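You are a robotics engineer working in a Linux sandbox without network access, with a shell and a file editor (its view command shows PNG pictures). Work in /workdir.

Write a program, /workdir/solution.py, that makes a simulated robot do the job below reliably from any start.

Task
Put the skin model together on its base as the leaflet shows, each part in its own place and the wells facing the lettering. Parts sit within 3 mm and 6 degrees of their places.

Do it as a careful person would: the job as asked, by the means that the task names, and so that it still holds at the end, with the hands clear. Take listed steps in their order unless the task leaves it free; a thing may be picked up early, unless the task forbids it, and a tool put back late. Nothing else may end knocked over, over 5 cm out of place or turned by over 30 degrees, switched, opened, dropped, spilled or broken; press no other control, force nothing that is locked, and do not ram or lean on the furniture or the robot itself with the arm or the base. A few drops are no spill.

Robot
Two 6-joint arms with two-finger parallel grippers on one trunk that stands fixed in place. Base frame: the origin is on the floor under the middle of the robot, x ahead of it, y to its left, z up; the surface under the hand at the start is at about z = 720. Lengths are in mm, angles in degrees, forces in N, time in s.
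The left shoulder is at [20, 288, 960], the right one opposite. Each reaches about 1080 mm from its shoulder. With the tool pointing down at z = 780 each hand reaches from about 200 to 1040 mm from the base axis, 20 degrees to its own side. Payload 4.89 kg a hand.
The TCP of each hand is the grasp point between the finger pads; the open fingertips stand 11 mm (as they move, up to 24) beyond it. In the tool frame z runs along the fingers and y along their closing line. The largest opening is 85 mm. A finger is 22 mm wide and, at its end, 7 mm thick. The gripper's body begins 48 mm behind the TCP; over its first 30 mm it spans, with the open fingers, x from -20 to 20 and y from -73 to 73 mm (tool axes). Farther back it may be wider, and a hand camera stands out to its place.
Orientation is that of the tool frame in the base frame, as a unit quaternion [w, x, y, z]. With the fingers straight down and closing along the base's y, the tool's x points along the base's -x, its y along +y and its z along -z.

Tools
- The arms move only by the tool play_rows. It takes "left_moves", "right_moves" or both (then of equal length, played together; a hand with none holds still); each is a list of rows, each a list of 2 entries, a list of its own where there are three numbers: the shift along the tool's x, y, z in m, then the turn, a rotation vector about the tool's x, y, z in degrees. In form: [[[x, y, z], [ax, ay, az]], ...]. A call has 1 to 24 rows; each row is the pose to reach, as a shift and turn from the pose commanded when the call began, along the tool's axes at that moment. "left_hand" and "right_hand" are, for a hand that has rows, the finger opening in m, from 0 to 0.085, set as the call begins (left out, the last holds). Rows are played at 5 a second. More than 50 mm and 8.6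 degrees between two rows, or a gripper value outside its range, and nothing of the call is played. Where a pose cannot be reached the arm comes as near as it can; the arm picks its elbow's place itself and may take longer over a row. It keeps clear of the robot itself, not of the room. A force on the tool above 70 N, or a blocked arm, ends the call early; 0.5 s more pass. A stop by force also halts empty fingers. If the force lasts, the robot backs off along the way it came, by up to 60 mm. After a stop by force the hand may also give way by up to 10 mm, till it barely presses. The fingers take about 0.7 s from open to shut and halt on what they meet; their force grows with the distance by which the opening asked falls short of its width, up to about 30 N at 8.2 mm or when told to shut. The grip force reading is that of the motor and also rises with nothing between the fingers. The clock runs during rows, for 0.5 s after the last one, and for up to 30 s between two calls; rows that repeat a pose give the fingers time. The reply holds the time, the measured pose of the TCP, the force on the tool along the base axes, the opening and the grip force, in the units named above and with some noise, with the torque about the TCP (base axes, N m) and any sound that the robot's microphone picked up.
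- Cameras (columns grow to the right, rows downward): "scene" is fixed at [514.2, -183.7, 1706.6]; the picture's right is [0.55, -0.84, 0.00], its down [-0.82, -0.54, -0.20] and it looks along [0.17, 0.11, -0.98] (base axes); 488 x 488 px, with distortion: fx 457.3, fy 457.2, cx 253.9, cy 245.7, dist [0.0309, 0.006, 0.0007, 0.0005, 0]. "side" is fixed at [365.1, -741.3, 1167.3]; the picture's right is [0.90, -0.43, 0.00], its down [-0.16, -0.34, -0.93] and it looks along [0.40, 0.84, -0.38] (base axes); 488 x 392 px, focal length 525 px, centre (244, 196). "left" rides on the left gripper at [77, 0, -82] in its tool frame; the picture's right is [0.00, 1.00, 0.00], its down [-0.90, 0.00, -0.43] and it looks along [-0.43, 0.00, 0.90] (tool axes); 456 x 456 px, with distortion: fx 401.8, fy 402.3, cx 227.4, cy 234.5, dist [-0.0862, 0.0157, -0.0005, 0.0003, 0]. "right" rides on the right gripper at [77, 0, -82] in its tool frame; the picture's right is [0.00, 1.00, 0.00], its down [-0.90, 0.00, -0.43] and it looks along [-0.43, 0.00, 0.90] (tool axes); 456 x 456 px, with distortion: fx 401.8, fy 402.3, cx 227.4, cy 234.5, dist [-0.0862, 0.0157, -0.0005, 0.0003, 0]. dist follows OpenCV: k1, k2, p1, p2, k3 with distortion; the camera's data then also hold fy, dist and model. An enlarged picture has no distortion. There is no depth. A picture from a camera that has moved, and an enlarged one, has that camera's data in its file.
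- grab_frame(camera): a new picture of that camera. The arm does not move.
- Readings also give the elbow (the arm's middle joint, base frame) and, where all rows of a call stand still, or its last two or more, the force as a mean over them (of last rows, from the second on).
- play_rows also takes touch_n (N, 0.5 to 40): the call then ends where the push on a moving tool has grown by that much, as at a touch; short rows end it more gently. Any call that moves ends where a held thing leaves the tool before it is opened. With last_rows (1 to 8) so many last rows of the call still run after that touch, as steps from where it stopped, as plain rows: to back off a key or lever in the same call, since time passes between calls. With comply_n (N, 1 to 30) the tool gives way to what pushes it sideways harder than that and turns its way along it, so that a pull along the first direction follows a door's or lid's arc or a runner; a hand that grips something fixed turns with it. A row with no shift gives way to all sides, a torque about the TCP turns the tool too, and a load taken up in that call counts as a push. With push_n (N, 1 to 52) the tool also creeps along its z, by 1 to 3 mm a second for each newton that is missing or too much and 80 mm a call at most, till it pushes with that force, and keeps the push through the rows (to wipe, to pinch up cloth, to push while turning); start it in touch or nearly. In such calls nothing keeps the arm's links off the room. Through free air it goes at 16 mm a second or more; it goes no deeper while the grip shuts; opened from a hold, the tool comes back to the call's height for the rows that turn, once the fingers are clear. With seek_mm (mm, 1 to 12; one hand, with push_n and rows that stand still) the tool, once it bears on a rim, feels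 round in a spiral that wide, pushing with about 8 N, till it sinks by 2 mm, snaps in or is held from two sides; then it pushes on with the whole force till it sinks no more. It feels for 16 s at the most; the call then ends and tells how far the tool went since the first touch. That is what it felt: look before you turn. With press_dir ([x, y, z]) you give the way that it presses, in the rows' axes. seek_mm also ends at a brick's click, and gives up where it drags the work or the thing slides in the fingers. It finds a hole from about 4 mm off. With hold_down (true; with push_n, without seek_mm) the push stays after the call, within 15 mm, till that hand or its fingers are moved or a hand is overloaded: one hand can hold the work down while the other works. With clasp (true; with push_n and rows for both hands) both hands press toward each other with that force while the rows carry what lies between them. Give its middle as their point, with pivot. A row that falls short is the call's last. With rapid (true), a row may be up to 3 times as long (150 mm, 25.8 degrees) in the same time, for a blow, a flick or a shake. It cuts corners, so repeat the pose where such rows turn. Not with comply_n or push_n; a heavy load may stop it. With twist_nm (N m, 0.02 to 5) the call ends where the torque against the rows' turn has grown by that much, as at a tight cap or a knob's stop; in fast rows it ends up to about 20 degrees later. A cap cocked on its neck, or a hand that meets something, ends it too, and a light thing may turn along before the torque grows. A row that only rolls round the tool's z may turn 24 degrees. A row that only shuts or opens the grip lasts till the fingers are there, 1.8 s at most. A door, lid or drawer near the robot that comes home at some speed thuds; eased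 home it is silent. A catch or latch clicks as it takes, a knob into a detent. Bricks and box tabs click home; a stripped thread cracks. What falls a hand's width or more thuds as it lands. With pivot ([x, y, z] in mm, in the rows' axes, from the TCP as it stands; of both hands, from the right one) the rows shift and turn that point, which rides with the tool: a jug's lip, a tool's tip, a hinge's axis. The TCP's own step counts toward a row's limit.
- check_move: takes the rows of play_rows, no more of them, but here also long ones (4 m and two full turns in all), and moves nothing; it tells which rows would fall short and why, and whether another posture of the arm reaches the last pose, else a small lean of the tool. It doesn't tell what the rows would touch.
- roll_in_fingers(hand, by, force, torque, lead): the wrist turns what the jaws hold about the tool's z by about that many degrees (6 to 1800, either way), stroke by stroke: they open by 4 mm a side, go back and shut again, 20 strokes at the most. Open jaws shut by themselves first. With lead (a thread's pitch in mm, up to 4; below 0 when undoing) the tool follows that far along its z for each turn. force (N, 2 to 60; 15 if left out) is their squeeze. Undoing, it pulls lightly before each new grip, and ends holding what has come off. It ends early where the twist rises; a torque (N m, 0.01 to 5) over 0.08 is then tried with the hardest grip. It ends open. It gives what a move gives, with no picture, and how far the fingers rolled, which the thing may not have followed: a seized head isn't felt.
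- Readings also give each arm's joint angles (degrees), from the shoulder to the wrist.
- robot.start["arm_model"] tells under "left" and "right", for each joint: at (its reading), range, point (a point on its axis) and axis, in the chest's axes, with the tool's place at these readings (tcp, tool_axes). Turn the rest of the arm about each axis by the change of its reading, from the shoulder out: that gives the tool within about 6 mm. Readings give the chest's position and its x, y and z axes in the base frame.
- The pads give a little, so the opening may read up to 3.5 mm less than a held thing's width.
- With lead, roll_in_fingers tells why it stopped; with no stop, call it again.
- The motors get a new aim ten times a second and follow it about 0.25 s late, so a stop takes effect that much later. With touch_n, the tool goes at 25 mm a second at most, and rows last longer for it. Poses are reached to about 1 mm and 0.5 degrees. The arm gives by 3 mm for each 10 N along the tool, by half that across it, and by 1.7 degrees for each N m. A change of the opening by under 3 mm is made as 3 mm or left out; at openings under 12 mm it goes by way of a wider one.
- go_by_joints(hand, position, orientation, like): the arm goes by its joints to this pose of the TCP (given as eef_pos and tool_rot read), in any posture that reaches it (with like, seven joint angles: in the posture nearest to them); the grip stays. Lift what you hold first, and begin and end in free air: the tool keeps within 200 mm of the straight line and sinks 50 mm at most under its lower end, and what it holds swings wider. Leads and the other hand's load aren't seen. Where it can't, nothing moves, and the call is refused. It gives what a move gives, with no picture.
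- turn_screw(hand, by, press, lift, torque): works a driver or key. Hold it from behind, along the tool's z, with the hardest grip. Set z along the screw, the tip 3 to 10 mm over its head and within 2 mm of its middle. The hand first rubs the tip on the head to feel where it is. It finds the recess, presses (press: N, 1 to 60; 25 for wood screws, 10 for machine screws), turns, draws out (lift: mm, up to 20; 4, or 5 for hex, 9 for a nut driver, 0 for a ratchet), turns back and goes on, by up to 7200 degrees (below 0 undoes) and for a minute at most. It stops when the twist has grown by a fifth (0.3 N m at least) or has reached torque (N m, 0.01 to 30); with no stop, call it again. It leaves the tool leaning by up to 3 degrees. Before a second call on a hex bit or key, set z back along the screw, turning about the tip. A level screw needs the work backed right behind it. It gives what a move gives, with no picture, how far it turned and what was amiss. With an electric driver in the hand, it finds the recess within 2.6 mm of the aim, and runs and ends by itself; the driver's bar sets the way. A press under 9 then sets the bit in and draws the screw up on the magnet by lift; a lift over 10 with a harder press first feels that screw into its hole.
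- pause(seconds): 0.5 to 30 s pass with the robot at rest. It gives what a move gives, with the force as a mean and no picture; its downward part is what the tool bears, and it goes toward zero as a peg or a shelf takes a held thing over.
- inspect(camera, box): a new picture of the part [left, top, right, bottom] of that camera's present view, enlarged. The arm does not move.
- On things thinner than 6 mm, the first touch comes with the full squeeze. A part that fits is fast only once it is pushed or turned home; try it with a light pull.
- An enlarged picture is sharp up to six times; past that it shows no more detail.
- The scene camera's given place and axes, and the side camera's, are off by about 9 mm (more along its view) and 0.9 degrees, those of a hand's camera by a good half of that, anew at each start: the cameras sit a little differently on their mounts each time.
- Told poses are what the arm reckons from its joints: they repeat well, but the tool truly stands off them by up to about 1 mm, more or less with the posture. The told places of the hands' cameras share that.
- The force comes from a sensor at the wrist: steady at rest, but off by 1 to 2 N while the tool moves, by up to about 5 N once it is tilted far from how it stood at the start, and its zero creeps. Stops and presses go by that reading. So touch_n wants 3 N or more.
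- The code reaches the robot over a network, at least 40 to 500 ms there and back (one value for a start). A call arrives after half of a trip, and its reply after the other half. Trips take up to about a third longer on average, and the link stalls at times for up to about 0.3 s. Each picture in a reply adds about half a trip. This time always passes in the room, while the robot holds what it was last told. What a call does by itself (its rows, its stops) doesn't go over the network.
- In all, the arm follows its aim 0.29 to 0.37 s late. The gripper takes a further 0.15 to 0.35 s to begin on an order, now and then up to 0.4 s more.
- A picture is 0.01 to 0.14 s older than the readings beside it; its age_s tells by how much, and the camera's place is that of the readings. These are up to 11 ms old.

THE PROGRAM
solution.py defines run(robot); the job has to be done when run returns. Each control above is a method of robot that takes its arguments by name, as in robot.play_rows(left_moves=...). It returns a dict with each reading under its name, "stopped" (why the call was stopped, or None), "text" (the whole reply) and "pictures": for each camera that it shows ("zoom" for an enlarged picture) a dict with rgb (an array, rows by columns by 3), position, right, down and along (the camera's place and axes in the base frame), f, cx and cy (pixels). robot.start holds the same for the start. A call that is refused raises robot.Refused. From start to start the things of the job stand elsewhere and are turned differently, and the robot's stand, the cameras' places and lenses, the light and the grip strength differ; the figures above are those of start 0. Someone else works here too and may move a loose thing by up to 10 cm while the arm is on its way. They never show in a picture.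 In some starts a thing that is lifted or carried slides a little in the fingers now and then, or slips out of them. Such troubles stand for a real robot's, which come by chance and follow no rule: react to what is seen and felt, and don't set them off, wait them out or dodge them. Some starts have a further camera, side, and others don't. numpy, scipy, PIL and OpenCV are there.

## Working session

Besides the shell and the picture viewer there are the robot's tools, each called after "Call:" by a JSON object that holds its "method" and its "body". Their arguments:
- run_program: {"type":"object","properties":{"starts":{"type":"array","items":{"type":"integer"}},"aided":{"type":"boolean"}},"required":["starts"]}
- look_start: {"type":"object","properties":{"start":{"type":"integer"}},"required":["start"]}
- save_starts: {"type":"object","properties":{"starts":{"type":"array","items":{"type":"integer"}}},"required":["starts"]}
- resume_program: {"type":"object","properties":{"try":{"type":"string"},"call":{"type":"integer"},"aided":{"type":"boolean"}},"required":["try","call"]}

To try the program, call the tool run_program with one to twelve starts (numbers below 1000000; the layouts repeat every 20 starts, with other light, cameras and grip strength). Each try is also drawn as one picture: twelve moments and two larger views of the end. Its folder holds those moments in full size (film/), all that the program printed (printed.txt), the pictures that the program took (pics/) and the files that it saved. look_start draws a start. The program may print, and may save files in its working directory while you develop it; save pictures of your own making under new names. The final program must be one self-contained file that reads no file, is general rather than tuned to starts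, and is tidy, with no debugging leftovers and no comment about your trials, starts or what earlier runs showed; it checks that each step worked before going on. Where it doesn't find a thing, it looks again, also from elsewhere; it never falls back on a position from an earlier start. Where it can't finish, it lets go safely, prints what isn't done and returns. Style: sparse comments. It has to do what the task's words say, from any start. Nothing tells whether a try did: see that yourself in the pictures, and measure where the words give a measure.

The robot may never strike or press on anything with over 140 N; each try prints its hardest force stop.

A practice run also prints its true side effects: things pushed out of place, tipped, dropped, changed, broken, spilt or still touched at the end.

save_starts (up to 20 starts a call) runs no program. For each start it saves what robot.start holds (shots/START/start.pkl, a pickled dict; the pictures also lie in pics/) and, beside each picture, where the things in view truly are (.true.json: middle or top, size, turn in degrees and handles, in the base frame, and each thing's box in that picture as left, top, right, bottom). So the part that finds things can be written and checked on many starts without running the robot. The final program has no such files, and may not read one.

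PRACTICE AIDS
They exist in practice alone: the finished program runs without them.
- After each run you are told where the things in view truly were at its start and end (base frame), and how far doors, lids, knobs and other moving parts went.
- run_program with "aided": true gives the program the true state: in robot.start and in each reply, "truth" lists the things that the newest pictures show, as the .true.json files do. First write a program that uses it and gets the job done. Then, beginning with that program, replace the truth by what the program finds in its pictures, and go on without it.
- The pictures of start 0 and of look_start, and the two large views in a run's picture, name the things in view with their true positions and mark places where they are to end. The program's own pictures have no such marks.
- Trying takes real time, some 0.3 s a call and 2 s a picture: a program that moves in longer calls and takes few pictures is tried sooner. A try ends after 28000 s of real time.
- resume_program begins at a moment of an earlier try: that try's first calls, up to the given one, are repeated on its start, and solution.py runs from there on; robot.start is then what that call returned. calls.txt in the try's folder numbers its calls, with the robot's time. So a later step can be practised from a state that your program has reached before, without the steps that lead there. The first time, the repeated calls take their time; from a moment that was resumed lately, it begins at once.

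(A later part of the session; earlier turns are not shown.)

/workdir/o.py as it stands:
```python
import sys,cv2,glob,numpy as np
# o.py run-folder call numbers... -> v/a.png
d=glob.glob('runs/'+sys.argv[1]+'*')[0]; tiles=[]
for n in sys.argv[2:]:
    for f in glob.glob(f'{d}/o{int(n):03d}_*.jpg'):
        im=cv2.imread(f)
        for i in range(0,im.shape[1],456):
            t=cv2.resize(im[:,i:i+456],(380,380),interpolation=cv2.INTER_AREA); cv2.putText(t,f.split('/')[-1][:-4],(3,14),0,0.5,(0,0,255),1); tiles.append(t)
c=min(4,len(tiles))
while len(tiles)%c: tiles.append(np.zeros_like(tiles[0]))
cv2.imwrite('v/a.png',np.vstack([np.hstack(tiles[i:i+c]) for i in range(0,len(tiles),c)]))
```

```bash
cd /workdir && cat k.sh l.sh; cat dev/debug.py; grep -n "Setback" runs/020_start80/log.txt | head; wc -l runs/020_start80/log.txt
```

```text
#!/bin/sh
./l.sh $1 $2 $3 | grep -v "${4:-xxxx}\|seek base" | awk '{k=$1 $3; if (k!=p && p!="") print l; l=$0; p=k} END{print l}' | sed 's/ cpu.*//; s/ [0-9]*s\]/]/' | cut -c1-165
#!/bin/sh
# l.sh run from to
awk -v a=$2 -v b=$3 '{n=substr($1,2)+0; if (n>=a && n<=b) print}' runs/$1/log.txt | sed 's/np.float64//g; s/array//g; s/  */ /g; s/\[ /[/g; s/ \]/]/g; s/stopped in row \([0-9]*\) ([a-z]* hand): the force on the tool changed.*/TOUCH\1/; s/ y-axis \[[^]]*\]//; s/\. / /g' | cut -c1-200


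# ---- practice-only instrumentation
import pickle, sys, time, traceback, os
np.set_printoptions(precision=1, suppress=True, linewidth=200)
class _D: t = 0; n = 0; truth = {}; k = 0; out = None; pics = True; dir = '.'
def _log(*a):
    print(f'[{_D.n} {_D.t:.0f}s]', *a, file=_D.out, flush=True)
_N = {'fat layer': 'fat layer', 'dermis': 'dermis layer', 'epidermis': 'epidermis layer', 'artery': 'model artery', 'vein': 'model vein', 'sweat gland': 'sweat gland', 'nerve ending': 'nerve ending', 'left hair': 'hair follicle', 'right hair': 'hair follicle'}
class _Rec:
    def __init__(s, robot):
        s.r = robot; s.start = robot.start; s.Refused = robot.Refused; s.f = open('calls.pkl' if _D.dir == '.' else os.devnull, 'wb'); pickle.dump([('start', {}, dict(robot.start))], s.f)
    def __getattr__(s, name):
        def call(**kw):
            r = getattr(s.r, name)(**kw); pickle.dump([(name, kw, dict(r))], s.f); _D.n += 1; _D.t = r.get('t', _D.t)
            if r.get('pictures'):
                for nm in {t['name'] for t in r.get('truth') or []}: _D.truth[nm] = [t for t in r['truth'] if t['name'] == nm]
            if name == 'play_rows' and (r['stopped'] or kw.get('touch_n', 8) != 8 or 'push_n' in kw or kw.get('left_hand', kw.get('right_hand')) in (0, 0.042)):
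                h = 'left' if 'left_moves' in kw else 'right'
                _log('   play', h, r[h + '_eef_pos'], 'F', r[h + '_wrist_force'], 'w', r[h + '_width'], (r['stopped'] or '')[:70])
            return r
        return call
def _draw(view, thing, cover):
    im = np.ascontiguousarray(view.rgb.clip(0,255).astype(np.uint8)[:, :, ::-1])
    cv2.drawContours(im, cv2.findContours(view.clear, cv2.RETR_LIST, cv2.CHAIN_APPROX_SIMPLE)[0], -1, (255, 255, 0), 1)
    pts, _, miss, w = misfit(thing, view, 0.9, cover)
    if len(pts):
        for p, m in zip(view.project(pts), miss):
            cv2.circle(im, tuple(int(v) for v in p * 8), 8, (0, 255, 0) if np.isfinite(m) else (255, 0, 255), -1, cv2.LINE_AA, 3)
    return cv2.resize(im, (456, 456))
def _err(thing):
    ts = _D.truth.get(_N.get(thing.name))
    if not ts or thing.pose is None: return ''
    t = min(ts, key=lambda t: norm(thing.middle - t['centre']))
    return f"err {thing.middle - t['centre']} true yaw {t['yaw']} tilt {t['tilt']}"
_settle = settle
def settle(thing, views, spread, cover_of, *a, **k):
    was = likeness(thing, views, cover_of(thing)) if sys._getframe(1).f_code.co_name == 'sight' else None
    before = thing.middle; score = _settle(thing, views, spread, cover_of, *a, **k)
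    f = sys._getframe(1)
    while f.f_code.co_name in ('<listcomp>', '<genexpr>', 'measure'): f = f.f_back
    who = f.f_code.co_name
    if was is not None:
        _log(f'  model {thing.name} {was:.2f} best {score:.2f} moved {thing.middle - before}')
    elif who not in ('weigh', 'locate'):
        _log(f'  {who} {thing.name} {score:.2f} at {thing.middle} moved {thing.middle - before} z-axis {np.degrees(np.arcsin(thing.pose[:2, 2].clip(-1,1)))} y-axis {np.degrees(np.arcsin(thing.pose[[0,2], 1].clip(-1,1)))}', _err(thing))
        if _D.pics: cv2.imwrite(f'{_D.dir}/o{_D.n:03d}_{who}.jpg', np.hstack([_draw(v, thing, cover_of(thing)) for v in views[:3]]))
    return score
def _wrap(cls, name, show):
    f = getattr(cls, name)
    def g(self, *a, **k):
        t = time.process_time(); r = f(self, *a, **k); m = show(self, r, *a)
        if m: _log(name, m, f'cpu {time.process_time() - t:.1f}')
        return r
    setattr(cls, name, g)
def _pl(p):
    if not p: return 'none'
    a, b = attitude(p.held @ p.grip.pose), attitude(p.goal @ p.grip.pose)
    return f'{p.cost:.1f} {p.arm.side} grip {p.grip.pose[:3, 3]} open {p.grip.opening} pick {a[0][:2]} {a[1]:.0f} place {b[0][:2]} {b[1]:.0f} at {p.goal[:3, 3]}'
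_wrap(Bench, 'search', lambda s, r, p, *a: f"{p.name} {r:.2f} {None if p.pose is None else (p.middle, p.pose[2, 2].round(2))} {_err(p)}")
_wrap(Bench, 'calibrate', lambda s, r, a: f'{r[:3, 3]} {turn_of(r)} fix {a.camera.fix[:3, 3]}')
_wrap(Job, 'plan_to_seat', lambda s, r, p, *a: len(a) == 1 and f'{p.name} {_pl(r)}')
_wrap(Job, 'plan_to_spot', lambda s, r, p, *a: f'{p.name} {_pl(r)}')
_wrap(Job, 'plan_to_shove', lambda s, r, p, *a: f'{p.name} {r and (r.arm.side, r.first[:3, 3], r.last[:3, 3], attitude(r.first))}')
_wrap(Job, 'advance', lambda s, r, p, *a: f'{p.name} done={p.done} ' + (f'{p.off(p.goal)}' if p.done else ''))
_init = Setback.__init__
def _sb(self, *a):
    _init(self, *a); _log('SETBACK', *a)
Setback.__init__ = _sb
_DROPS = []
_insert = Job.insert
def _ins(self, arm, goal):
    part = arm.load
    if part.name in _DROPS and _D.dice.random() < 0.75:
        _DROPS.remove(part.name)
        target = raised(goal, part.stages[0] + SAG + 8) @ inv(arm.in_hand)
        way = [arm.aim, *self.route(arm, target), target]
        rows = [p for leg in zip(way, way[1:]) for p in between(*leg, 25)[1:]]
        rows = rows[:_D.dice.integers(1, len(rows) + 1)]
        for i in range(0, len(rows), 20): arm.play(rows[i:i + 20])
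        _log('TEST DROP', part.name, part.middle)
        arm.load = None; arm.fingers(arm.grip.span + 8)
        raise Setback('test drop of the ' + part.name)
    if part.name in _DROPS: _DROPS.remove(part.name)
    return _insert(self, arm, goal)
Job.insert = _ins
_run = run
def run(robot):
    _D.dice = np.random.default_rng(int(robot.start['left_eef_pos'][0] * 10))
    rec = _Rec(robot); _D.out = _D.out or open('log.txt', 'w')
    try:
        _run(rec)
    except Exception:
        _log(traceback.format_exc()); print('CRASH', traceback.format_exc()[-300:])
    finally:
        rec.f.close()
406 runs/020_start80/log.txt
```

```bash
cd /workdir && grep -n "SETBACK\|TEST DROP\|advance\|plan_to" runs/020_start80/log.txt | cut -c1-200 | head -30; cat dev/t_plan.py; ls runs/020_start80 | head -5; ls runs/020_start80/film | tail -3
```

```text
20:[46 103s] plan_to_seat fat layer 0.5 left grip [ 0.   0.  25.9] open 68.0 pick [-0.1 -0.3] -90 place [-0. -0.] -90 at [705.3 -10.1 750.9] cpu 0.0
24:[56 123s] TEST DROP fat layer [704.7  -9.9 857.9]
25:[57 125s] SETBACK test drop of the fat layer
29:[68 150s] plan_to_seat fat layer 3.1 right grip [ 0.   0.  25.9] open 68.0 pick [  0.1 -18.1] 90 place [-0.  0.] 90 at [705.3 -10.1 750.9] cpu 0.1
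41:[93 189s] advance fat layer done=True (array([0., 0., 0.]), np.float64(0.0)) cpu 15.2
44:[99 201s] plan_to_seat artery 1.5 left grip [ 0.   0.  26.3] open 20.0 pick [ 0.  -0.5] 0 place [ 0. -0.] -0 at [705.3   5.9 777.2] cpu 0.1
48:[109 221s] TEST DROP artery [733.8 120.9 854. ]
49:[110 222s] SETBACK test drop of the artery
53:[123 244s] plan_to_seat artery 3.0 left grip [ 0.   4.2 27.8] open 20.0 pick [-0.1  9.6] 1 place [ 0. 10.] -0 at [705.3   5.9 777.2] cpu 0.2
62:[146 285s] advance artery done=True (array([0., 0., 0.]), np.float64(0.0)) cpu 8.0
65:[152 298s] plan_to_seat vein 1.5 right grip [ 0.   0.  26.3] open 20.0 pick [-0.  -0.2] -0 place [ 0. -0.] -0 at [705.3 -26.1 777.2] cpu 0.1
74:[175 339s] advance vein done=True (array([0., 0., 0.]), np.float64(0.0)) cpu 1.8
77:[179 346s] plan_to_seat dermis none cpu 0.2
78:[179 346s] plan_to_shove dermis None cpu 0.0
79:[179 346s] plan_to_spot dermis none cpu 0.2
80:[179 346s] plan_to_shove dermis None cpu 0.0
81:[179 346s] SETBACK there is no way to take the dermis
85:[190 370s] plan_to_seat dermis none cpu 0.2
86:[190 370s] plan_to_shove dermis None cpu 0.0
87:[190 370s] plan_to_spot dermis none cpu 0.2
88:[190 370s] plan_to_shove dermis None cpu 0.0
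89:[190 370s] SETBACK there is no way to take the dermis
98:[214 430s] plan_to_seat dermis none cpu 0.2
99:[214 430s] plan_to_shove dermis None cpu 0.0
100:[214 430s] plan_to_spot dermis none cpu 0.2
101:[214 430s] plan_to_shove dermis None cpu 0.0
102:[214 430s] SETBACK there is no way to take the dermis
124:[259 548s] SETBACK the dermis is not where it was seen
146:[303 663s] SETBACK the dermis is not where it was seen
161:[342 769s] plan_to_seat dermis none cpu 0.3
from util import *
import dbg
from dbg import *
from dbg import _N,_pl
dbg._D.out=open('/dev/null','w')
only=[int(a) for a in sys.argv[1:]]
for s,log in logs(only):
    class R: start=log['start']
    J=Job(R); T=truth(log); by=np.mean([t['centre'][1] for t in T if t['name'].startswith('model')])
    J.base.pose=frame((705,by,728)); J.board.pose=frame((765,by,720))
    hairs=sorted([t for t in T if t['name']=='hair follicle'],key=lambda t:t['centre'][1])
    for p in J.parts:
        t=[t for t in T if t['name']==_N[p.name]][0] if 'hair' not in p.name else hairs['left' in p.name]
        p.pose=frame(t['centre'],(t['yaw']+(90 if p.shape.kind=='layer' else 0))*Z)@frame(turn=t['tilt']*X)@frame(-p.shape.middle)
    print('==',s)
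    for p in J.parts:
        t0=time.time(); r=J.plan_to_seat(p,p.pose)
        if only or not r or r.cost>2.2: print('  ',p.name,_pl(r),'%.1fs'%(time.time()-t0))
        if not r and p.shape.kind=='peg': print('     spot',_pl(J.plan_to_spot(p,p.pose)),'%.1fs'%(time.time()-t0))
        elif not r:
            r=J.plan_to_shove(p,J.plan_to_seat); print('     shove',r and (r.arm.side, r.first[:3, 3], r.last[:3, 3], attitude(r.first)),'%.1fs'%(time.time()-t0))
        p.pose=p.goal; p.done=True
calls.pkl
calls.txt
film
film.png
log.txt
09_1495s.png
10_1759s.png
11_2103s.png
```

```bash
cd /workdir && cat src/a_geom.py
```

```text
"""Put the skin model together on its base.

Every thing is known by its shape and found by fitting that shape to camera pictures.
Lengths are in mm, angles in degrees; a pose is a 4 x 4 matrix in the base frame.
"""
from collections import namedtuple
from copy import copy
from functools import partial
from itertools import permutations, product, takewhile

import cv2
import numpy as np
from scipy.spatial.transform import Rotation

X, Y, Z = np.eye(3)
NONE = np.zeros(3)
TABLE = 720.0
BOARD_HEIGHT, BASE_HEIGHT, POST_TOP = 8.0, 22.0, 96.0
POSTS = ((12, 64), (12, -64))
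WELLS = ((-22.5, 42), (-22.5, 14), (-22.5, -14), (-22.5, -42))
WELL_DEPTH = 24.0
GROOVES = (16, -16)
BOARD_AHEAD = 60.0
LEAFLET_FOOT, LEAFLET_LEAN, LEAFLET = 177.0, 25.0, (0, 30, -215, 215, 0, 300)
CLUTTER_HEIGHT, MODEL_HEIGHT = 62.0, 136.0
STEM = 4.3
OPEN = 85.0
SAG = 12.0
GIVE = 0.2
SURE = 0.72
TRIES = 20

# Hue, its tolerance and the least saturation.
HUES = {
    "red": (2, 13, 0.45), "blue": (215, 20, 0.4), "teal": (175, 22, 0.25), "purple": (290, 34, 0.25),
    "yellow": (51, 12, 0.35), "pink": (358, 17, 0.12), "tan": (29, 9, 0.25),
}


class Setback(Exception):
    """A step did not work; the part has to be looked for and tried again."""


# Geometry

def frame(at=NONE, turn=NONE):
    at, turn = np.broadcast_arrays(np.asarray(at, float), np.asarray(turn, float))
    pose = np.zeros(at.shape[:-1] + (4, 4))
    pose[..., :3, :3] = Rotation.from_rotvec(np.radians(turn)).as_matrix()
    pose[..., :3, 3] = at
    pose[..., 3, 3] = 1
    return pose


def from_axes(at, x, y, z):
    return frame(at, turn_of(np.column_stack([x, y, z])))


def turn_of(pose):
    return Rotation.from_matrix(pose[..., :3, :3]).as_rotvec(degrees=True)


def inv(pose):
    return np.linalg.inv(pose)


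def norm(v):
    return np.linalg.norm(v, axis=-1)


def unit(v):
    return v / np.maximum(norm(v), 1e-9)[..., None]


def angle(a, b):
    return np.degrees(np.arccos(np.clip(np.sum(a * b, axis=-1), -1, 1)))


def ramp(value, low, high):
    return np.clip((value - low) / (high - low), 0, 1)


def carry(pose, points):
    return np.asarray(points) @ pose[..., :3, :3].swapaxes(-1, -2) + pose[..., :3, 3]


def raised(pose, height):
    return frame(height * Z) @ pose


DOWN = frame(turn=180 * Y)


def attitude(tool):
    """Split a tool's orientation into its lean from straight down and its yaw."""
    lean = unit(np.cross(-Z, tool[..., :3, 2])) * angle(-Z, tool[..., :3, 2])[..., None]
    level = frame(turn=-lean) @ tool
    return lean, np.degrees(np.arctan2(-level[..., 0, 1], level[..., 1, 1]))


def blend(a, b, shares):
    """Tool poses between two; the yaw never passes through the wrist's dead side."""
    (lean_a, yaw_a), (lean_b, yaw_b) = attitude(a), attitude(b)
    s = np.asarray(shares)[:, None]
    leaned = frame(a[:3, 3] + s * (b[:3, 3] - a[:3, 3]), lean_a + s * (lean_b - lean_a))
    return leaned @ frame(turn=(yaw_a + s * (yaw_b - yaw_a)) * Z) @ DOWN


def between(a, b, step):
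    """Evenly spaced tool poses from one to the other, both included."""
    (lean_a, yaw_a), (lean_b, yaw_b) = attitude(a), attitude(b)
    turn = abs(yaw_b - yaw_a) + norm(lean_b - lean_a)
    return blend(a, b, np.linspace(0, 1, int(max(norm(b[:3, 3] - a[:3, 3]) / step, turn / 8.3)) + 2))


def boxes(pose, blocks):
    """Blocks (x0, x1, y0, y1, z0, z1) at a pose, each as rows: three axes, centre, half size."""
    limits = np.reshape(blocks, (-1, 3, 2))
    out = np.empty((len(limits), 5, 3))
    out[:, :3] = pose[:3, :3].T
    out[:, 3] = carry(pose, limits.mean(axis=2))
    out[:, 4] = np.ptp(limits, axis=2) / 2
    return out


def corners(solid):
    signs = np.array(list(product((-1, 1), repeat=3)))
    return solid[:, None, 3] + (signs * solid[:, None, 4]) @ solid[:, :3]


def gaps(first, second):
    """Separation of each box of the first set from each of the second; negative where they overlap."""
    a, b = np.broadcast_arrays(first[:, None], second[None])
    crossed = np.cross(a[:, :, :3, None], b[:, :, None, :3]).reshape(*a.shape[:2], 9, 3)
    crossed = np.where(norm(crossed)[..., None] > 1e-3, unit(crossed), Z)
    axes = np.concatenate([a[:, :, :3], b[:, :, :3], crossed], axis=2)
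    gap = np.abs(axes @ (a[:, :, 3] - b[:, :, 3])[..., None])
    for box in (a, b):
        gap -= np.abs(axes @ box[:, :, :3].swapaxes(2, 3)) @ box[:, :, 4, :, None]
    return gap.max(axis=(2, 3))


def clearance(solid, obstacles):
    """The least gap between two sets of boxes, up to 40."""
    points, others = corners(solid).reshape(-1, 3), corners(obstacles)
    apart = np.maximum(others.min(axis=1) - points.max(axis=0), points.min(axis=0) - others.max(axis=1))
    return gaps(solid, obstacles[apart.max(axis=1) < 40]).min(initial=40)


def first_hit(eye, points, solid, shrink=0.0):
    """The share of the way from the eye to each point at which a box is met, or infinity."""
    start = np.einsum("bij,bj->bi", solid[:, :3], eye - solid[:, 3])
    way = np.einsum("bij,nj->nbi", solid[:, :3], points - eye) + 1e-9
    half = solid[:, 4] - shrink
    one, two = (-half - start) / way, (half - start) / way
    enter, leave = np.minimum(one, two).max(axis=2), np.maximum(one, two).min(axis=2)
    return np.where((enter < leave) & (enter > 0), enter, np.inf).min(axis=1, initial=np.inf)


def finger_length(width):
    return np.sqrt(57 ** 2 - ((width - 12) / 2) ** 2) - 32.7


def finger_blocks(width):
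    tip, face = finger_length(width), width / 2
    finger = ((11, 0, 7.5, 0, 38), (7.5, 7.5, 13.5, 6, 38), (15, 0, 31, 38, 58), (20, -8, 12, 42, 58))
    return [(-half, half, side * (face + inner), side * (face + outer), tip - far, tip - near)
            for half, inner, outer, near, far in finger for side in (1, -1)]


def palm_blocks(width):
    tip, links, knuckles = finger_length(width), min(width / 2 + 44, 74), min(width / 6 + 65, 74)
    return [(-20, 20, -links, links, tip - 75, tip - 58), (-20, 20, -knuckles, knuckles, -100, tip - 75),
            (-58, 42, -42, 42, -170, -82), (62, 108, -16, 16, -125, -78)]


def hand_blocks(width):
    return finger_blocks(width) + palm_blocks(width)
```

```bash
cd /workdir && sed -n '1,19p;75,84p' runs/020_start80/log.txt | cut -c1-190; grep -n "dermis" runs/017_start60/log.txt | grep -v epider | head -8 | cut -c1-200
```

```text
[3 6s]   seek base 0.94 at [692.8  -8.5 728.8] moved [  2.8   7.5 -10.2] z-axis [ 0.3 -0.4] y-axis [-0.5  0.4] 
[5 12s]   calibrate base 0.94 at [707.1  -9.4 750. ] moved [14.2 -1.  21.2] z-axis [-0.6 -0.5] y-axis [0.6 0.5] 
[15 31s] calibrate [705.6 -10.3 729.2] [-0. -0.  0.] fix [ 0.3 -2.6  7.9] cpu 0.6
[17 35s]   calibrate base 0.96 at [707.7 -14.  733.3] moved [ 2.1 -3.8 -6.9] z-axis [-0.3 -0. ] y-axis [0.2 0. ] 
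[29 57s] calibrate [705.  -10.  728.6] [ 0.  -0.  -0.2] fix [ 3.9  2.  -6.9] cpu 0.6
[30 57s]   prepare base 0.95 at [691.  -11.5 736. ] moved [-1.8 -3.1  7.2] z-axis [ 0.6 -0.1] y-axis [-0.4  0.1] 
[36 57s] search fat layer 0.98 (array([869.9, 118.5, 743.9]), np.float64(1.0)) err [-0.1 -1.5  2.9] true yaw -90.0 tilt 0 cpu 5.7
[36 57s] search artery 0.92 (array([752.4, 193.7, 735.6]), np.float64(1.0)) err [ 2.4  3.7 -6.4] true yaw -90.0 tilt 0 cpu 1.4
[36 57s] search vein 0.92 (array([ 751.1, -209.7,  738. ]), np.float64(1.0)) err [ 1.1  0.3 -4. ] true yaw -90.0 tilt 0 cpu 1.0
[36 57s] search dermis 0.98 (array([ 899.4, -180.9,  748.7]), np.float64(1.0)) err [-0.6 -0.9  2.7] true yaw -88.0 tilt 0 cpu 5.5
[36 57s] search sweat gland 0.80 (array([ 662. , -300.1,  741.3]), np.float64(1.0)) err [-1.  -1.1 -1.7] true yaw 109.0 tilt 0 cpu 0.9
[36 57s] search nerve ending 0.89 (array([653.9, 269.7, 741.6]), np.float64(1.0)) err [ 0.9 -0.3  1.6] true yaw -69.0 tilt 0 cpu 0.7
[36 57s] search left hair 0.86 (array([660.8, 215.4, 762.6]), np.float64(1.0)) err [0.8 0.4 0.6] true yaw -90.0 tilt 0 cpu 2.4
[36 57s] search right hair 0.81 (array([ 659.9, -235.1,  762.8]), np.float64(1.0)) err [-0.1 -0.1  0.8] true yaw -90.0 tilt 0 cpu 2.5
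[36 57s] search epidermis 0.95 (array([800.3, -11.7, 739.3]), np.float64(1.0)) err [-0.7 -1.7  5.3] true yaw -90.0 tilt 0 cpu 6.6
[38 88s]   seek dish 0.44 at [864.5 508.3 740.9] moved [-1.5 12.3 -0. ] z-axis [ 0. -0.] y-axis [-2.4  0. ] 
[41 93s]   seek dish 0.62 at [ 972.8 -130.2  740.9] moved [-5.2 -2.2 -0. ] z-axis [-0.  0.] y-axis [71.6  0. ] 
[44 99s]   examine fat layer 0.98 at [869.6 119.7 742.8] moved [-0.3  1.3 -1.1] z-axis [-0.3 -0. ] y-axis [-0.  0.] err [-0.4 -0.3  1.8] true yaw -90.0 tilt 0
[46 103s]   examine fat layer 0.99 at [870.3 120.1 741.9] moved [ 0.7  0.3 -1. ] z-axis [-0.3  0.1] y-axis [ 0.  -0.1] err [0.3 0.1 0.9] true yaw -90.0 tilt 0
[177 342s]   examine dermis 0.97 at [ 899.7 -180.1  747.6] moved [ 0.4  0.8 -1.2] z-axis [-0.1 -0. ] y-axis [-1.5  0. ] err [-0.3 -0.1  1.6] true yaw -88.0 tilt 0
[179 346s]   examine dermis 0.98 at [ 900.3 -180.   747. ] moved [ 0.6  0.1 -0.7] z-axis [-0.2 -0.1] y-axis [-1.6  0.1] err [0.3 0.  1. ] true yaw -88.0 tilt 0
[179 346s] plan_to_seat dermis none cpu 0.2
[179 346s] plan_to_shove dermis None cpu 0.0
[179 346s] plan_to_spot dermis none cpu 0.2
[179 346s] plan_to_shove dermis None cpu 0.0
[179 346s] SETBACK there is no way to take the dermis
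[186 350s] search dermis 0.85 (array([ 899.5, -180.8,  748.6]), np.float64(1.0)) err [-0.5 -0.8  2.6] true yaw -88.0 tilt 0 cpu 10.4
[188 367s]   examine dermis 0.96 at [ 899.7 -180.   747.4] moved [ 0.3  0.8 -1.2] z-axis [-0.1 -0. ] y-axis [-1.5  0. ] err [-0.3 -0.   1.4] true yaw -88.0 tilt 0
[190 370s]   examine dermis 0.97 at [ 900.3 -180.   746.8] moved [ 0.6  0.1 -0.6] z-axis [-0.1 -0.2] y-axis [-1.6  0.2] err [0.3 0.  0.8] true yaw -88.0 tilt 0
10:[34 53s] search dermis (array([ 901. , -178.9,  747.5]), np.float64(1.0))  cpu 5.4
55:[121 227s]   examine dermis 0.98 at [ 899.9 -179.6  746.2] moved [-1.1 -0.7 -1.3] z-axis [-0.3  0.2] y-axis [-1.8 -0.2] 
56:[123 231s]   examine dermis 0.99 at [ 900.3 -179.8  745.8] moved [ 0.4 -0.2 -0.5] z-axis [-0.5  0. ] y-axis [-1.9 -0. ] 
57:[123 231s] plan_to_seat dermis 0.6 right grip [ 0.   0.  35.9] open 68.0 pick [-0.  -0.5] 92 place [-0.  0.] 90 at [705.5  -9.4 775.8] cpu 0.1
58:[126 237s]   recheck dermis 0.98 at [ 900.2 -179.8  746.1] moved [-0.1  0.   0. ] z-axis [-0.5  0. ] y-axis [-2. -0.] 
62:[133 249s] SETBACK the dermis slipped out of the fingers
64:[141 253s] search dermis (array([ 902.2, -178.7,  747.8]), np.float64(1.0))  cpu 6.8
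65:[143 265s]   examine dermis 0.98 at [ 901.3 -179.3  746.3] moved [-0.9 -0.7 -1.5] z-axis [-0.4  0.1] y-axis [-2.1 -0.1] 
```

```bash
cd /workdir && python3 o.py 020_start80 38 41; grep -h "seek dish" runs/01[89]*/log.txt runs/020*/log.txt | cut -c1-130; cat src/c_vision.py
```

```text
[40 88s]   seek dish 0.94 at [699.6 474.9 739.5] moved [ 9.6 -5.1  0.1] z-axis [-0.1  0.1] y-axis [ 0.2 -0.1] 
[39 89s]   seek dish 0.96 at [699.6 524.9 739.7] moved [ 9.6 -3.1 -0. ] z-axis [0. 0.] y-axis [-0.1 -0. ] 
[39 102s]   seek dish 0.95 at [699.2 424.9 739.8] moved [ 9.2 -7.1 -0.1] z-axis [-0.  0.] y-axis [ 0.1 -0. ] 
[39 99s]   seek dish 0.95 at [699.3 474.8 739.4] moved [ 9.3 -5.2  0. ] z-axis [-0.1  0. ] y-axis [ 0.3 -0. ] 
[39 96s]   seek dish 0.94 at [699.6 574.7 739.5] moved [ 9.6 -1.3 -0.1] z-axis [-0.1  0. ] y-axis [-89.9  -0.1] 
[39 86s]   seek dish 0.94 at [698.7 475.  740.7] moved [ 8.7 -5.  -0. ] z-axis [0. 0.] y-axis [ 0.1 -0. ] 
[38 91s]   seek dish 0.96 at [700.5 525.  739.5] moved [10.5 -3.   0.1] z-axis [0.1 0.1] y-axis [ 0.1 -0.1] 
[40 95s]   seek dish 0.95 at [699.6 474.5 740.4] moved [ 9.6 -5.5  0. ] z-axis [0.1 0. ] y-axis [ 0.1 -0. ] 
[38 88s]   seek dish 0.44 at [864.5 508.3 740.9] moved [-1.5 12.3 -0. ] z-axis [ 0. -0.] y-axis [-2.4  0. ] 
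[41 93s]   seek dish 0.62 at [ 972.8 -130.2  740.9] moved [-5.2 -2.2 -0. ] z-axis [-0.  0.] y-axis [71.6  0. ] 
[39 94s]   seek dish 0.95 at [698.8 525.7 740.9] moved [ 8.8 -2.3  0.1] z-axis [ 0.1 -0. ] y-axis [-89.9   0.1] 
[39 97s]   seek dish 0.63 at [994.2  94.7 740. ] moved [ 0.2 -1.3 -0.1] z-axis [ 0.1 -0.2] y-axis [27.8  0.1] 
[39 87s]   seek dish 0.93 at [700.1 474.8 739.2] moved [10.1 -5.2 -0. ] z-axis [-0.  0.] y-axis [ 0.1 -0. ] 
[39 79s]   seek dish 0.94 at [699.3 475.1 740.2] moved [ 9.3 -4.9  0.1] z-axis [-0.  0.] y-axis [ 0. -0.] 
[39 96s]   seek dish 0.94 at [698.5 474.7 740.6] moved [ 8.5 -5.3 -0. ] z-axis [-0. -0.] y-axis [0.1 0. ] 
# Vision

class View:
    """A picture without distortion, and the pose of the camera that took it."""

    def __init__(self, picture, gains=1.0):
        self.told = from_axes(picture["position"], picture["right"], picture["down"], picture["along"])
        self.pose = self.told
        self.f = picture["f"]
        self.centre = np.array([picture["cx"], picture["cy"]]) - 0.5
        rgb = np.ascontiguousarray(picture["rgb"], dtype=np.uint8)
        if picture.get("dist") is not None:
            lens = np.array([[self.f, 0, self.centre[0]], [0, self.f, self.centre[1]], [0, 0, 1]])
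            rgb = cv2.undistort(rgb, lens, np.array(picture["dist"], float))
        self.rgb = (rgb * gains ** ramp(rgb.max(axis=2, keepdims=True), 255.0, 235.0)).astype(np.float32)
        self.size = np.array(rgb.shape[1::-1])
        self.clear = np.pad(np.ones(self.size[::-1] - 8, np.uint8), 4)
        self.cache = {}

    @property
    def eye(self):
        return self.pose[:3, 3]

    def pixels(self, local):
        return local[..., :2] / np.maximum(local[..., 2:], 5) * self.f + self.centre

    def project(self, points):
        return self.pixels(carry(inv(self.pose), points))

    def scale(self, points):
        return self.f / np.maximum(carry(inv(self.pose), points)[..., 2], 30)

    def shows(self, points, margin=0.0):
        beyond = np.abs(self.project(points) - self.size / 2) - self.size / 2
        return beyond.max(axis=-1) < margin * self.scale(points)

    def drop(self, pixels, height):
        """Where the rays through these pixels come down to a height."""
        rays = np.column_stack([(pixels - self.centre) / self.f, np.ones(len(pixels))]) @ self.pose[:3, :3].T
        return self.eye + rays * ((height - self.eye[2]) / np.minimum(rays[:, 2], -0.01))[:, None]

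    def blind(self, solid):
        for box in corners(solid):
            local = carry(inv(self.pose), box)
            if local[:, 2].min() > 15:
                cv2.fillConvexPoly(self.clear, cv2.convexHull(np.int32(self.pixels(local))), 0)

    def at(self, image, pixels):
        index = np.clip(np.rint(pixels), 0, self.size - 1).astype(int)
        return image[index[..., 1], index[..., 0]]

    def slopes(self, blur):
        smooth = cv2.GaussianBlur(self.rgb, (0, 0), blur) * (blur / 8)
        return cv2.Sobel(smooth, -1, 1, 0), cv2.Sobel(smooth, -1, 0, 1)

    def directions(self, blur):
        """Edge directions as doubled angles, of length near one on any clear edge."""
        level = max(0, round(2 * np.log2(blur)))
        if level not in self.cache:
            gx, gy = self.slopes(2 ** (level / 2))
            xx, yy, xy = (gx * gx).sum(2), (gy * gy).sum(2), (gx * gy).sum(2)
            strength = np.sqrt(xx + yy)
            self.cache[level] = np.dstack([xx - yy, 2 * xy]) / (strength * (strength + 7) + 1e-3)[..., None]
        return self.cache[level]

    def tint(self, colour):
        """How much each pixel looks like a colour, from 0 to 1."""
        if colour not in self.cache:
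            smooth = cv2.GaussianBlur(self.rgb, (0, 0), 0.8)
            hue, full, light = cv2.split(cv2.cvtColor(smooth, cv2.COLOR_RGB2HSV))
            if colour == "pale":
                like = ramp(light, 95, 150) * ramp(full, 0.42, 0.3)
            elif colour == "cream":
                like = ramp(light, 70, 120) * ramp(full, 0.34, 0.24) * ramp(smooth[..., 0] / (light + 1), 0.92, 0.97)
            elif colour == "dark":
                like = ramp(light, 165, 90)
            elif colour == "hole":
                like = -np.log(light + 40)
            else:
                middle, slack, least = HUES[colour]
                away = np.abs((hue - middle + 180) % 360 - 180)
                like = ramp(away, 1.4 * slack, 0.7 * slack) * ramp(full, least - 0.07, least + 0.07)
            self.cache[colour] = like.astype(np.float32)
        return self.cache[colour]

    def spots(self, colour, radius):
        """Pixels where a blob of that colour stands out from all sides but one line, best first."""
        inner = cv2.GaussianBlur(self.tint(colour), (0, 0), max(0.7, 0.5 * radius))
        pairs = []
        for turn in np.radians((0, 45, 90, 135)):
            step = np.rint(1.9 * radius * np.array([np.sin(turn), np.cos(turn)])).astype(int)
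            pairs.append(inner - np.maximum(np.roll(inner, step, (0, 1)), np.roll(inner, -step, (0, 1))))
        lift = np.mean(pairs, axis=0) * self.clear
        side = 2 * int(max(radius, 3)) + 1
        rows, columns = np.nonzero((lift > 0.1) & (lift == cv2.dilate(lift, np.ones((side, side)))))
        return np.column_stack([columns, rows])[np.argsort(-lift[rows, columns])]

    def trace(self, marks, poses):
        """Marks of a thing at each pose: place before the camera, pixel, normal and weight."""
        moves = (inv(self.pose) @ poses).astype(np.float32)
        marks, turn = marks.astype(np.float32), moves[:, :3, :3].swapaxes(1, 2)
        local = marks[:, 0:3] @ turn + moves[:, None, :3, 3]
        ray = unit(local)
        across = np.cross(ray, marks[:, 3:6] @ turn)
        length = norm(across)
        local += marks[:, 12:13] * across / (length[..., None] + 1e-6)
        weight = marks[:, 13] * np.where(marks[:, 13] < 0, length > 0.6, length)
        for face in (marks[:, 6:9], marks[:, 9:12]):
            weight *= np.einsum("kni,kni->kn", face @ turn, ray) <= -0.04 * norm(face)
        pixels = self.pixels(local)
        return local, pixels, unit(across[..., :2]), weight * self.at(self.clear, pixels)

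    def exposed(self, marks, pose, cover):
        """The marks that none of the covering boxes hides."""
        points = carry(self.pose, self.trace(marks, pose[None])[0][0])
        return marks[first_hit(self.eye, points, cover, shrink=0.8) > 1]

    def nearest_edges(self, pixels, normals, reach):
        """The distance in pixels along each normal to the best edge within reach; NaN if none."""
        if "slopes" not in self.cache:
            gx, gy = self.slopes(1.2)
            self.cache["slopes"] = gx, gy, max(2.0, 3 * np.median(norm(gx)))
        gx, gy, grain = self.cache["slopes"]
        shares = np.linspace(-1.1, 1.1, 23)
        probe = (pixels[:, None] + (reach[:, None] * shares)[..., None] * normals[:, None]).astype(np.float32)
        dx, dy = (cv2.remap(g, probe, None, cv2.INTER_CUBIC) for g in (gx, gy))
        nx, ny = normals[:, None, :1], normals[:, None, 1:]
        steep, askew = norm(dx * nx + dy * ny), norm(dy * nx - dx * ny)
        before, here, after = steep[:, :-2], steep[:, 1:-1], steep[:, 2:]
        peak = (here > before) & (here >= after) & (here > grain) & (here > 1.3 * askew[:, 1:-1])
        best = np.arange(len(pixels)), np.argmax(peak * here * np.exp(-shares[1:-1] ** 2), axis=1)
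        fine = (before - after)[best] / np.minimum(2 * (before - 2 * here + after)[best], -1e-6)
        return np.where(peak[best], (shares[1:-1][best[1]] + 0.1 * fine) * reach, np.nan)


Slack = namedtuple("Slack", "owners spread axes", defaults=[None])
Slack.__doc__ = "Things or views that may move together by about this much along and round these axes."


def match(shape, poses, views, blur, cover=None, count=200):
    """How well edges and colours agree with each pose, tolerant by about blur mm."""
    if len(poses) > 3000:
        return np.concatenate([match(shape, half, views, blur, cover, count) for half in np.array_split(poses, 2)])
    totals = np.zeros((4, len(poses)))
    middles = carry(poses, shape.middle)
    for view, (colour, marks) in product(views, (("edge", shape.edges), *shape.paint.items())):
        shown = view.shows(middles, shape.radius / 2)
        if not shown.any():
            continue
        marks = marks[::1 + len(marks) // (count if colour == "edge" else count // 3)]
        marks = marks if cover is None else view.exposed(marks, poses[0], cover)
        _, pixels, normal, weight = view.trace(marks, poses[shown])
        if colour == "edge":
            field = view.at(view.directions(blur * view.scale(middles[shown][0])), pixels)
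            nx, ny = normal[..., 0], normal[..., 1]
            agreement = field[..., 0] * (nx * nx - ny * ny) + field[..., 1] * 2 * nx * ny
            totals[:2, shown] += (weight * agreement).sum(1), weight.sum(1)
        else:
            totals[2:, shown] += (weight * view.at(view.tint(colour), pixels)).sum(1), weight.clip(0).sum(1)
    if cover is not None:
        totals[1::2] = np.maximum(totals[1::2], 0.8 * totals[1::2, :1])
    edges, paint = totals[0] / (totals[1] + 4), totals[2] / (totals[3] + 1)
    return edges + (0.25 if shape.kind == "layer" else 0.6) * paint


def misfit(thing, view, reach, cover):
    """Per visible edge mark: its place, the way in which it is measured, the miss in mm, its weight."""
    marks = view.exposed(thing.shape.edges, thing.pose, cover)
    traced = [values[0] for values in view.trace(marks, thing.pose[None])]
    local, pixels, normal, weight = (values[traced[3] > 0] for values in traced)
    if not len(local):
        return local, local, weight, weight
    scale = view.f / local[:, 2]
    miss = view.nearest_edges(pixels, normal, np.maximum(reach * scale, 1.3)) / scale
    way = np.column_stack([normal, -np.sum(normal * local[:, :2], axis=1) / local[:, 2]])
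    return carry(view.pose, local), way @ view.pose[:3, :3].T, miss, weight


def fit(things, views, slacks, reaches, cover_of):
    """Move what has slack till the things' edges lie on those in the pictures."""
    prior = 1 / np.concatenate([slack.spread for slack in slacks]) ** 2
    moved = np.zeros(len(prior))
    for reach in reaches:
        rows = []
        for thing, view in product(things, views):
            points, way, miss, weight = misfit(thing, view, reach, cover_of(thing))
            row = []
            for slack in slacks:
                axes = view.pose if slack.axes is None else slack.axes
                sign = (thing in slack.owners) - (view in slack.owners)
                lever = np.radians(np.cross(points - axes[:3, 3], way))
                row += [sign * way @ axes[:3, :3], sign * lever @ axes[:3, :3]]
            rows.append(np.column_stack([*row, miss, weight])[np.isfinite(miss)])
        rows = np.vstack(rows)
        slope, miss, weight = rows[:, :-2], rows[:, -2], rows[:, -1]
        step = np.zeros(len(prior))
        for softness in (1, 0.5, 0.3, 0.25):
            trust = 4 * weight / (1 + ((miss - slope @ step) / (softness * reach)) ** 2) ** 1.5
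            step = np.linalg.solve(slope.T * trust @ slope + np.diag(prior), slope.T @ (trust * miss) - prior * moved)
        moved += step
        for slack, change in zip(slacks, step.reshape(-1, 2, 3)):
            for owner in slack.owners:
                axes = owner.pose if slack.axes is None else slack.axes
                owner.pose = axes @ frame(*change) @ inv(axes) @ owner.pose


def likeness(thing, views, cover):
    """From 0 to 1: how much of the thing's edges and paint the pictures show where they should be."""
    found, expected, painted, area = 0, 3, 0, 0.5
    for view in views:
        _, _, miss, weight = misfit(thing, view, 0.9, cover)
        found, expected = found + weight[np.isfinite(miss)].sum(), expected + weight.sum()
        for colour, marks in thing.shape.paint.items():
            _, pixels, _, weight = view.trace(view.exposed(marks, thing.pose, cover), thing.pose[None])
            painted += np.sum(weight * view.at(view.tint(colour), pixels))
            area += weight.clip(0).sum()
    share = 0.12 if thing.shape.kind == "layer" else 0.35
    return (1 - share) * found / expected + share * painted / area


def exposure(thing, views, cover):
    """How much of the thing's edges is in sight; a fit must not gain by hiding it."""
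    return sum(misfit(thing, view, 0.9, cover)[3].sum() for view in views)


def settle(thing, views, spread, cover_of, axes=None):
    """Search round a thing's pose, coarse to fine, and fit it there. Returns its likeness."""
    axes = frame(thing.middle) if axes is None else axes
    views = [view for view in views if view.shows(thing.middle, thing.shape.radius)]
    if not views:
        return 0.0
    spread, cover = np.array(spread, float), cover_of(thing)
    dice = np.random.default_rng(0)
    guess, elite = thing.pose, np.zeros((1, 6))
    for share in (1, 0.5, 0.25, 0.12):
        trials = elite[dice.integers(len(elite), size=350)] + dice.normal(size=(350, 6)) * spread * share
        trials = np.vstack([elite, trials])
        poses = axes @ frame(trials[:, :3], trials[:, 3:]) @ inv(axes) @ guess
        blur = np.clip(0.4 * share * spread[:3].max(), 0.6, thing.shape.size.min() / 4)
        scores = match(thing.shape, poses, views, blur, cover) - 0.004 * np.sum((trials / spread) ** 2, axis=1)
        elite = trials[np.argsort(-scores)[:8]]
    results, due = [], 0.8 * exposure(thing, views, cover) + 1
    for start in (guess, poses[np.argmax(scores)]):
        thing.pose = start
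        fit([thing], views, [Slack([thing], spread, axes)], (2.5, 1.5, 1, 0.8), cover_of)
        results.append((likeness(thing, views, cover) * min(1, exposure(thing, views, cover) / due), thing.pose))
    score, thing.pose = results[int(results[1][0] > results[0][0] + 0.015)]
    return score


def guesses(shape, view, floor):
    """Resting poses that put one of the shape's anchors on a spot of that colour."""
    scale = view.scale(view.drop(view.size[None] / 2, TABLE)[0])
    for colour, radius, points in shape.anchors:
        spots = view.spots(colour, radius * scale)[:14 if colour in ("hole", "cream") else 7]
        for rest, point in product(shape.rests(), points):
            upright = rest[2, 2] > 0.9
            step = {"peg": 360, "layer": 5}.get(shape.kind, 10) if upright else 12
            turned = frame(turn=np.outer(range(0, 360, step), Z)) @ rest @ frame(point)
            height = turned[0, 2, 3]
            turned[:, :3, 3] = 0
            if height > 1:
                for at in view.drop(spots, floor(view.drop(spots, TABLE + height)) + height):
                    yield frame(at) @ turned @ frame(-np.array(point))


def candidates(shape, views, floor, doubt, count):
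    """The most promising poses of a shape that the pictures show whole, no two alike."""
    poses = np.concatenate([np.empty((0, 4, 4))] + [g for view in views for g in guesses(shape, view, floor)])
    for tip in corners(boxes(np.eye(4), shape.blocks)).reshape(-1, 3):
        poses = poses[np.any([view.shows(carry(poses, tip)) for view in views], axis=0)]
    dice = np.random.default_rng(0)
    for copies, blur, marks, keep in ((1, 0.3, 50, 160), (16, 0.15, 120, 40), (16, 0.08, 200, count)):
        if not len(poses):
            break
        blur *= 7 if shape.kind == "peg" else 14
        jolts = dice.normal(size=(copies, len(poses), 3)) * np.linspace(0, 2 * blur, copies)[:, None, None]
        jolts, poses = jolts.reshape(-1, 3), np.tile(poses, (copies, 1, 1))
        middles = carry(poses, shape.middle)
        poses = frame(middles + jolts * (X + Y), jolts * Z * 50 / shape.radius) @ frame(-middles) @ poses
        poses = poses[np.argsort(doubt(poses) - match(shape, poses, views, blur, count=marks))]
        cells = np.column_stack([poses[:, :2, 3] / max(15, shape.radius / 2), poses[:, :3, 1], poses[:, 2, :3]])
        poses = poses[np.sort(np.unique(np.rint(cells).astype(int), axis=0, return_index=True)[1])[:keep]]
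    return poses


class Camera:
    """A fixed camera or that of a hand, with the corrections found for its mount and its colours."""

    def __init__(self, robot, name, arm=None):
        self.robot, self.name, self.arm = robot, name, arm
        self.lens = View(robot.start["pictures"][name])
        self.mount = inv(arm.tool) @ self.lens.told if arm else self.lens.told
        self.fix, self.gains = np.eye(4), np.ones(3)

    def balance(self, views, white):
        """Take the colour cast out of later pictures, given views of a white thing."""
        points = carry(white.pose, white.shape.paint["pale"][:, :3])
        cast = np.median([view.at(view.rgb, view.project(points)) for view in views], axis=(0, 1)) + 1
        self.gains = self.gains * cast.mean() / cast

    def aimed(self, tool):
        self.lens.pose = tool @ self.mount @ self.fix
        return self.lens

    def vantage(self, target, yaw, tilt, distance):
        """The tool's pose from which the target is in the middle of the picture."""
        tool = frame(turn=yaw * Z) @ frame(turn=-tilt * Y) @ DOWN
        return frame(target - carry(self.aimed(tool).pose, distance * Z)) @ tool

    def look(self, points=None):
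        """A picture of the smallest square that holds these points."""
        lens = self.aimed(self.arm.tool if self.arm else np.eye(4))
        low, high = np.zeros(2), lens.size
        if points is not None:
            pixels = np.clip(lens.project(np.reshape(points, (-1, 3))), low, high)
            low, high = pixels.min(axis=0), pixels.max(axis=0)
        side = int(np.clip((high - low).max(), lens.size.min() / 6, lens.size.min()))
        left, top = np.clip((low + high - side) / 2, 0, lens.size - side).astype(int).tolist()
        reply = self.robot.inspect(camera=self.name, box=[left, top, left + side, top + side])
        view = View(reply["pictures"]["zoom"], self.gains)
        if self.arm:
            view.told = self.arm.offset @ view.told
            self.arm.tool = view.told @ inv(self.mount)
        view.pose = view.told @ self.fix
        return view
```

View /workdir/v/a.png

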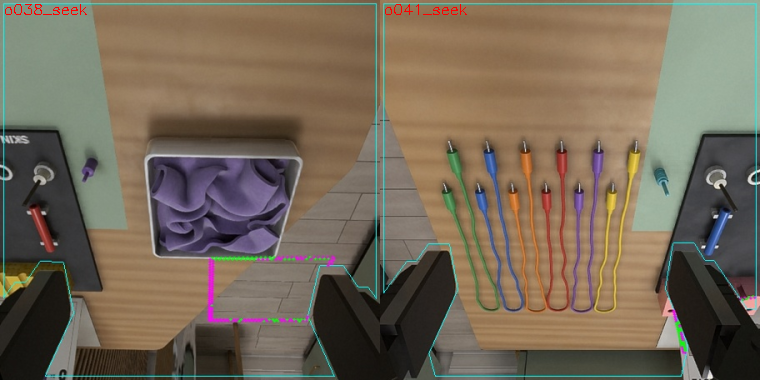

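```bash
cd /workdir && cat ed.py; cat dev/t_search.py | head -40; cat dev/util.py | head -40
```

```text
def sub(p, a, b, n=1):
    s=open(p).read(); assert s.count(a)>=1, (p,a); open(p,'w').write(s.replace(a,b) if n==0 else s.replace(a,b,n))
def span(p, a, b, new):
    s=open(p).read(); i=s.index(a); j=s.index(b,i) if b else len(s); open(p,'w').write(s[:i]+new+s[j:])
A,B,C,D,E,F=['/workdir/src/'+n+'.py' for n in 'a_geom b_shapes c_vision d_arm e_bench f_job'.split()]
G='/workdir/dev/debug.py'
"""Offline: search in the scene tiles of recorded aided runs."""
import sys,pickle,glob,re,time; sys.path.insert(0,'/workdir')
from lib import *
np.set_printoptions(precision=2,suppress=True,linewidth=200)
N={'fat layer':'fat layer','dermis':'dermis layer','epidermis':'epidermis layer','artery':'model artery','vein':'model vein','sweat gland':'sweat gland','nerve ending':'nerve ending'}
def calls(d):
    f=open(d+'/calls.pkl','rb')
    while 1:
        try: yield pickle.load(f)[0]
        except Exception: return
class End(Exception): pass
class Rep:
    Refused=End
    def __init__(s,g): s.g=g; s.start=next(g)[2]; s.n=0
    def __getattr__(s,name):
        def call(**kw):
            c=next(s.g); s.n+=1; assert c[0]==name,(s.n,c[0],name); s.last=c[2]; return c[2]
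        return call
import lib
for d in sorted(sum((glob.glob(f'/workdir/runs/{a}*') for a in sys.argv[1:]),[])):
    g=calls(d); R=Rep(g); J=Job(R); out=[]
    s0=Bench.search
    def s1(self,p,v): r=s0(self,p,v); out.append(f'{p.name[:4]} {r:.2f}'); return r
    Bench.search=s1; J.prepare(); Bench.search=s0
    print(d[-7:],' '.join(out),J.scene.gains,flush=True)
    L=open(d+'/log.txt').read(); want={}
    for m in re.finditer(r'\[(\d+) \d+s\] search ([a-z ]+?) [\d(N]',L):
        if int(m[1])>50: want[int(m[1])]=m[2]
    buf=[]; seen=set()
    for i,c in enumerate(g,R.n+1):
        buf=(buf+[c])[-6:]
        if i in want and all(b[1].get('camera')=='scene' for b in buf):
            views=[View(b[2]['pictures']['zoom'],J.scene.gains) for b in buf]
            for v in views: v.pose=v.told@J.scene.fix
            T=list({(t['name'],tuple(t['centre'])):t for b in buf for t in b[2]['truth']}.values())
            k=[p.name for p in J.parts].index(want[i]); p=J.parts[k]
            for j,q in enumerate(J.parts):
                if j<k: q.pose=q.goal; q.done=True
            p.done=False; p.lost=True; p.pose=None; t0=time.time(); r=J.search(p,views)
            ts=[t for t in T if t['name']==N.get(p.name,'hair follicle')]
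import glob,pickle,re,sys,time,cv2,numpy as np
sys.path.insert(0,'/workdir')
from lib import *
np.set_printoptions(precision=2,suppress=True,linewidth=200)
def logs(only=None):
    fs=sorted(glob.glob('/workdir/runs/0[01][901]_start*/log.pkl'),key=lambda f:int(re.search(r'start(\d+)',f)[1]))
    for f in fs:
        s=int(re.search(r'start(\d+)',f)[1])
        if not only or s in only: yield s,pickle.load(open(f,'rb'))
def truth(log):
    T={}
    for k,r in log.items():
        for t in r.get('truth',[]): T[(t['name'],tuple(t['centre']))]=t
    return list(T.values())
def draw(view,things,cover_of=None,k=2):
    im=cv2.resize(view.rgb.astype(np.uint8)[:,:,::-1],None,fx=k,fy=k,interpolation=cv2.INTER_CUBIC)
    m=cv2.resize(view.clear,None,fx=k,fy=k,interpolation=cv2.INTER_NEAREST)
    cv2.drawContours(im,cv2.findContours(m,cv2.RETR_LIST,cv2.CHAIN_APPROX_SIMPLE)[0],-1,(255,255,0),1)
    for t in things:
        if t.pose is None: continue
        cover=cover_of(t) if cover_of else np.empty((0,5,3))
        pts,_,miss,w=misfit(t,view,0.9,cover)
        if not len(pts): continue
        for p,m in zip(view.project(pts),miss):
            cv2.circle(im,tuple(np.int32(((p+0.5)*k-0.5)*8)),8,(0,255,0) if np.isfinite(m) else (255,0,255),-1,cv2.LINE_AA,3)
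    return im
def sheet(ims,cols,path,size=None):
    size=size or max(i.shape[0] for i in ims)
    ims=[cv2.resize(i,(size,size),interpolation=cv2.INTER_AREA) for i in ims]
    while len(ims)%cols: ims.append(np.zeros_like(ims[0]))
    cv2.imwrite(path,np.vstack([np.hstack(ims[i:i+cols]) for i in range(0,len(ims),cols)]))
def handview(r,side):
    v=View(r['pictures']['zoom']); tool,w=r['tools'][side]
    v.blind(boxes(tool,finger_blocks(w))); return v
```

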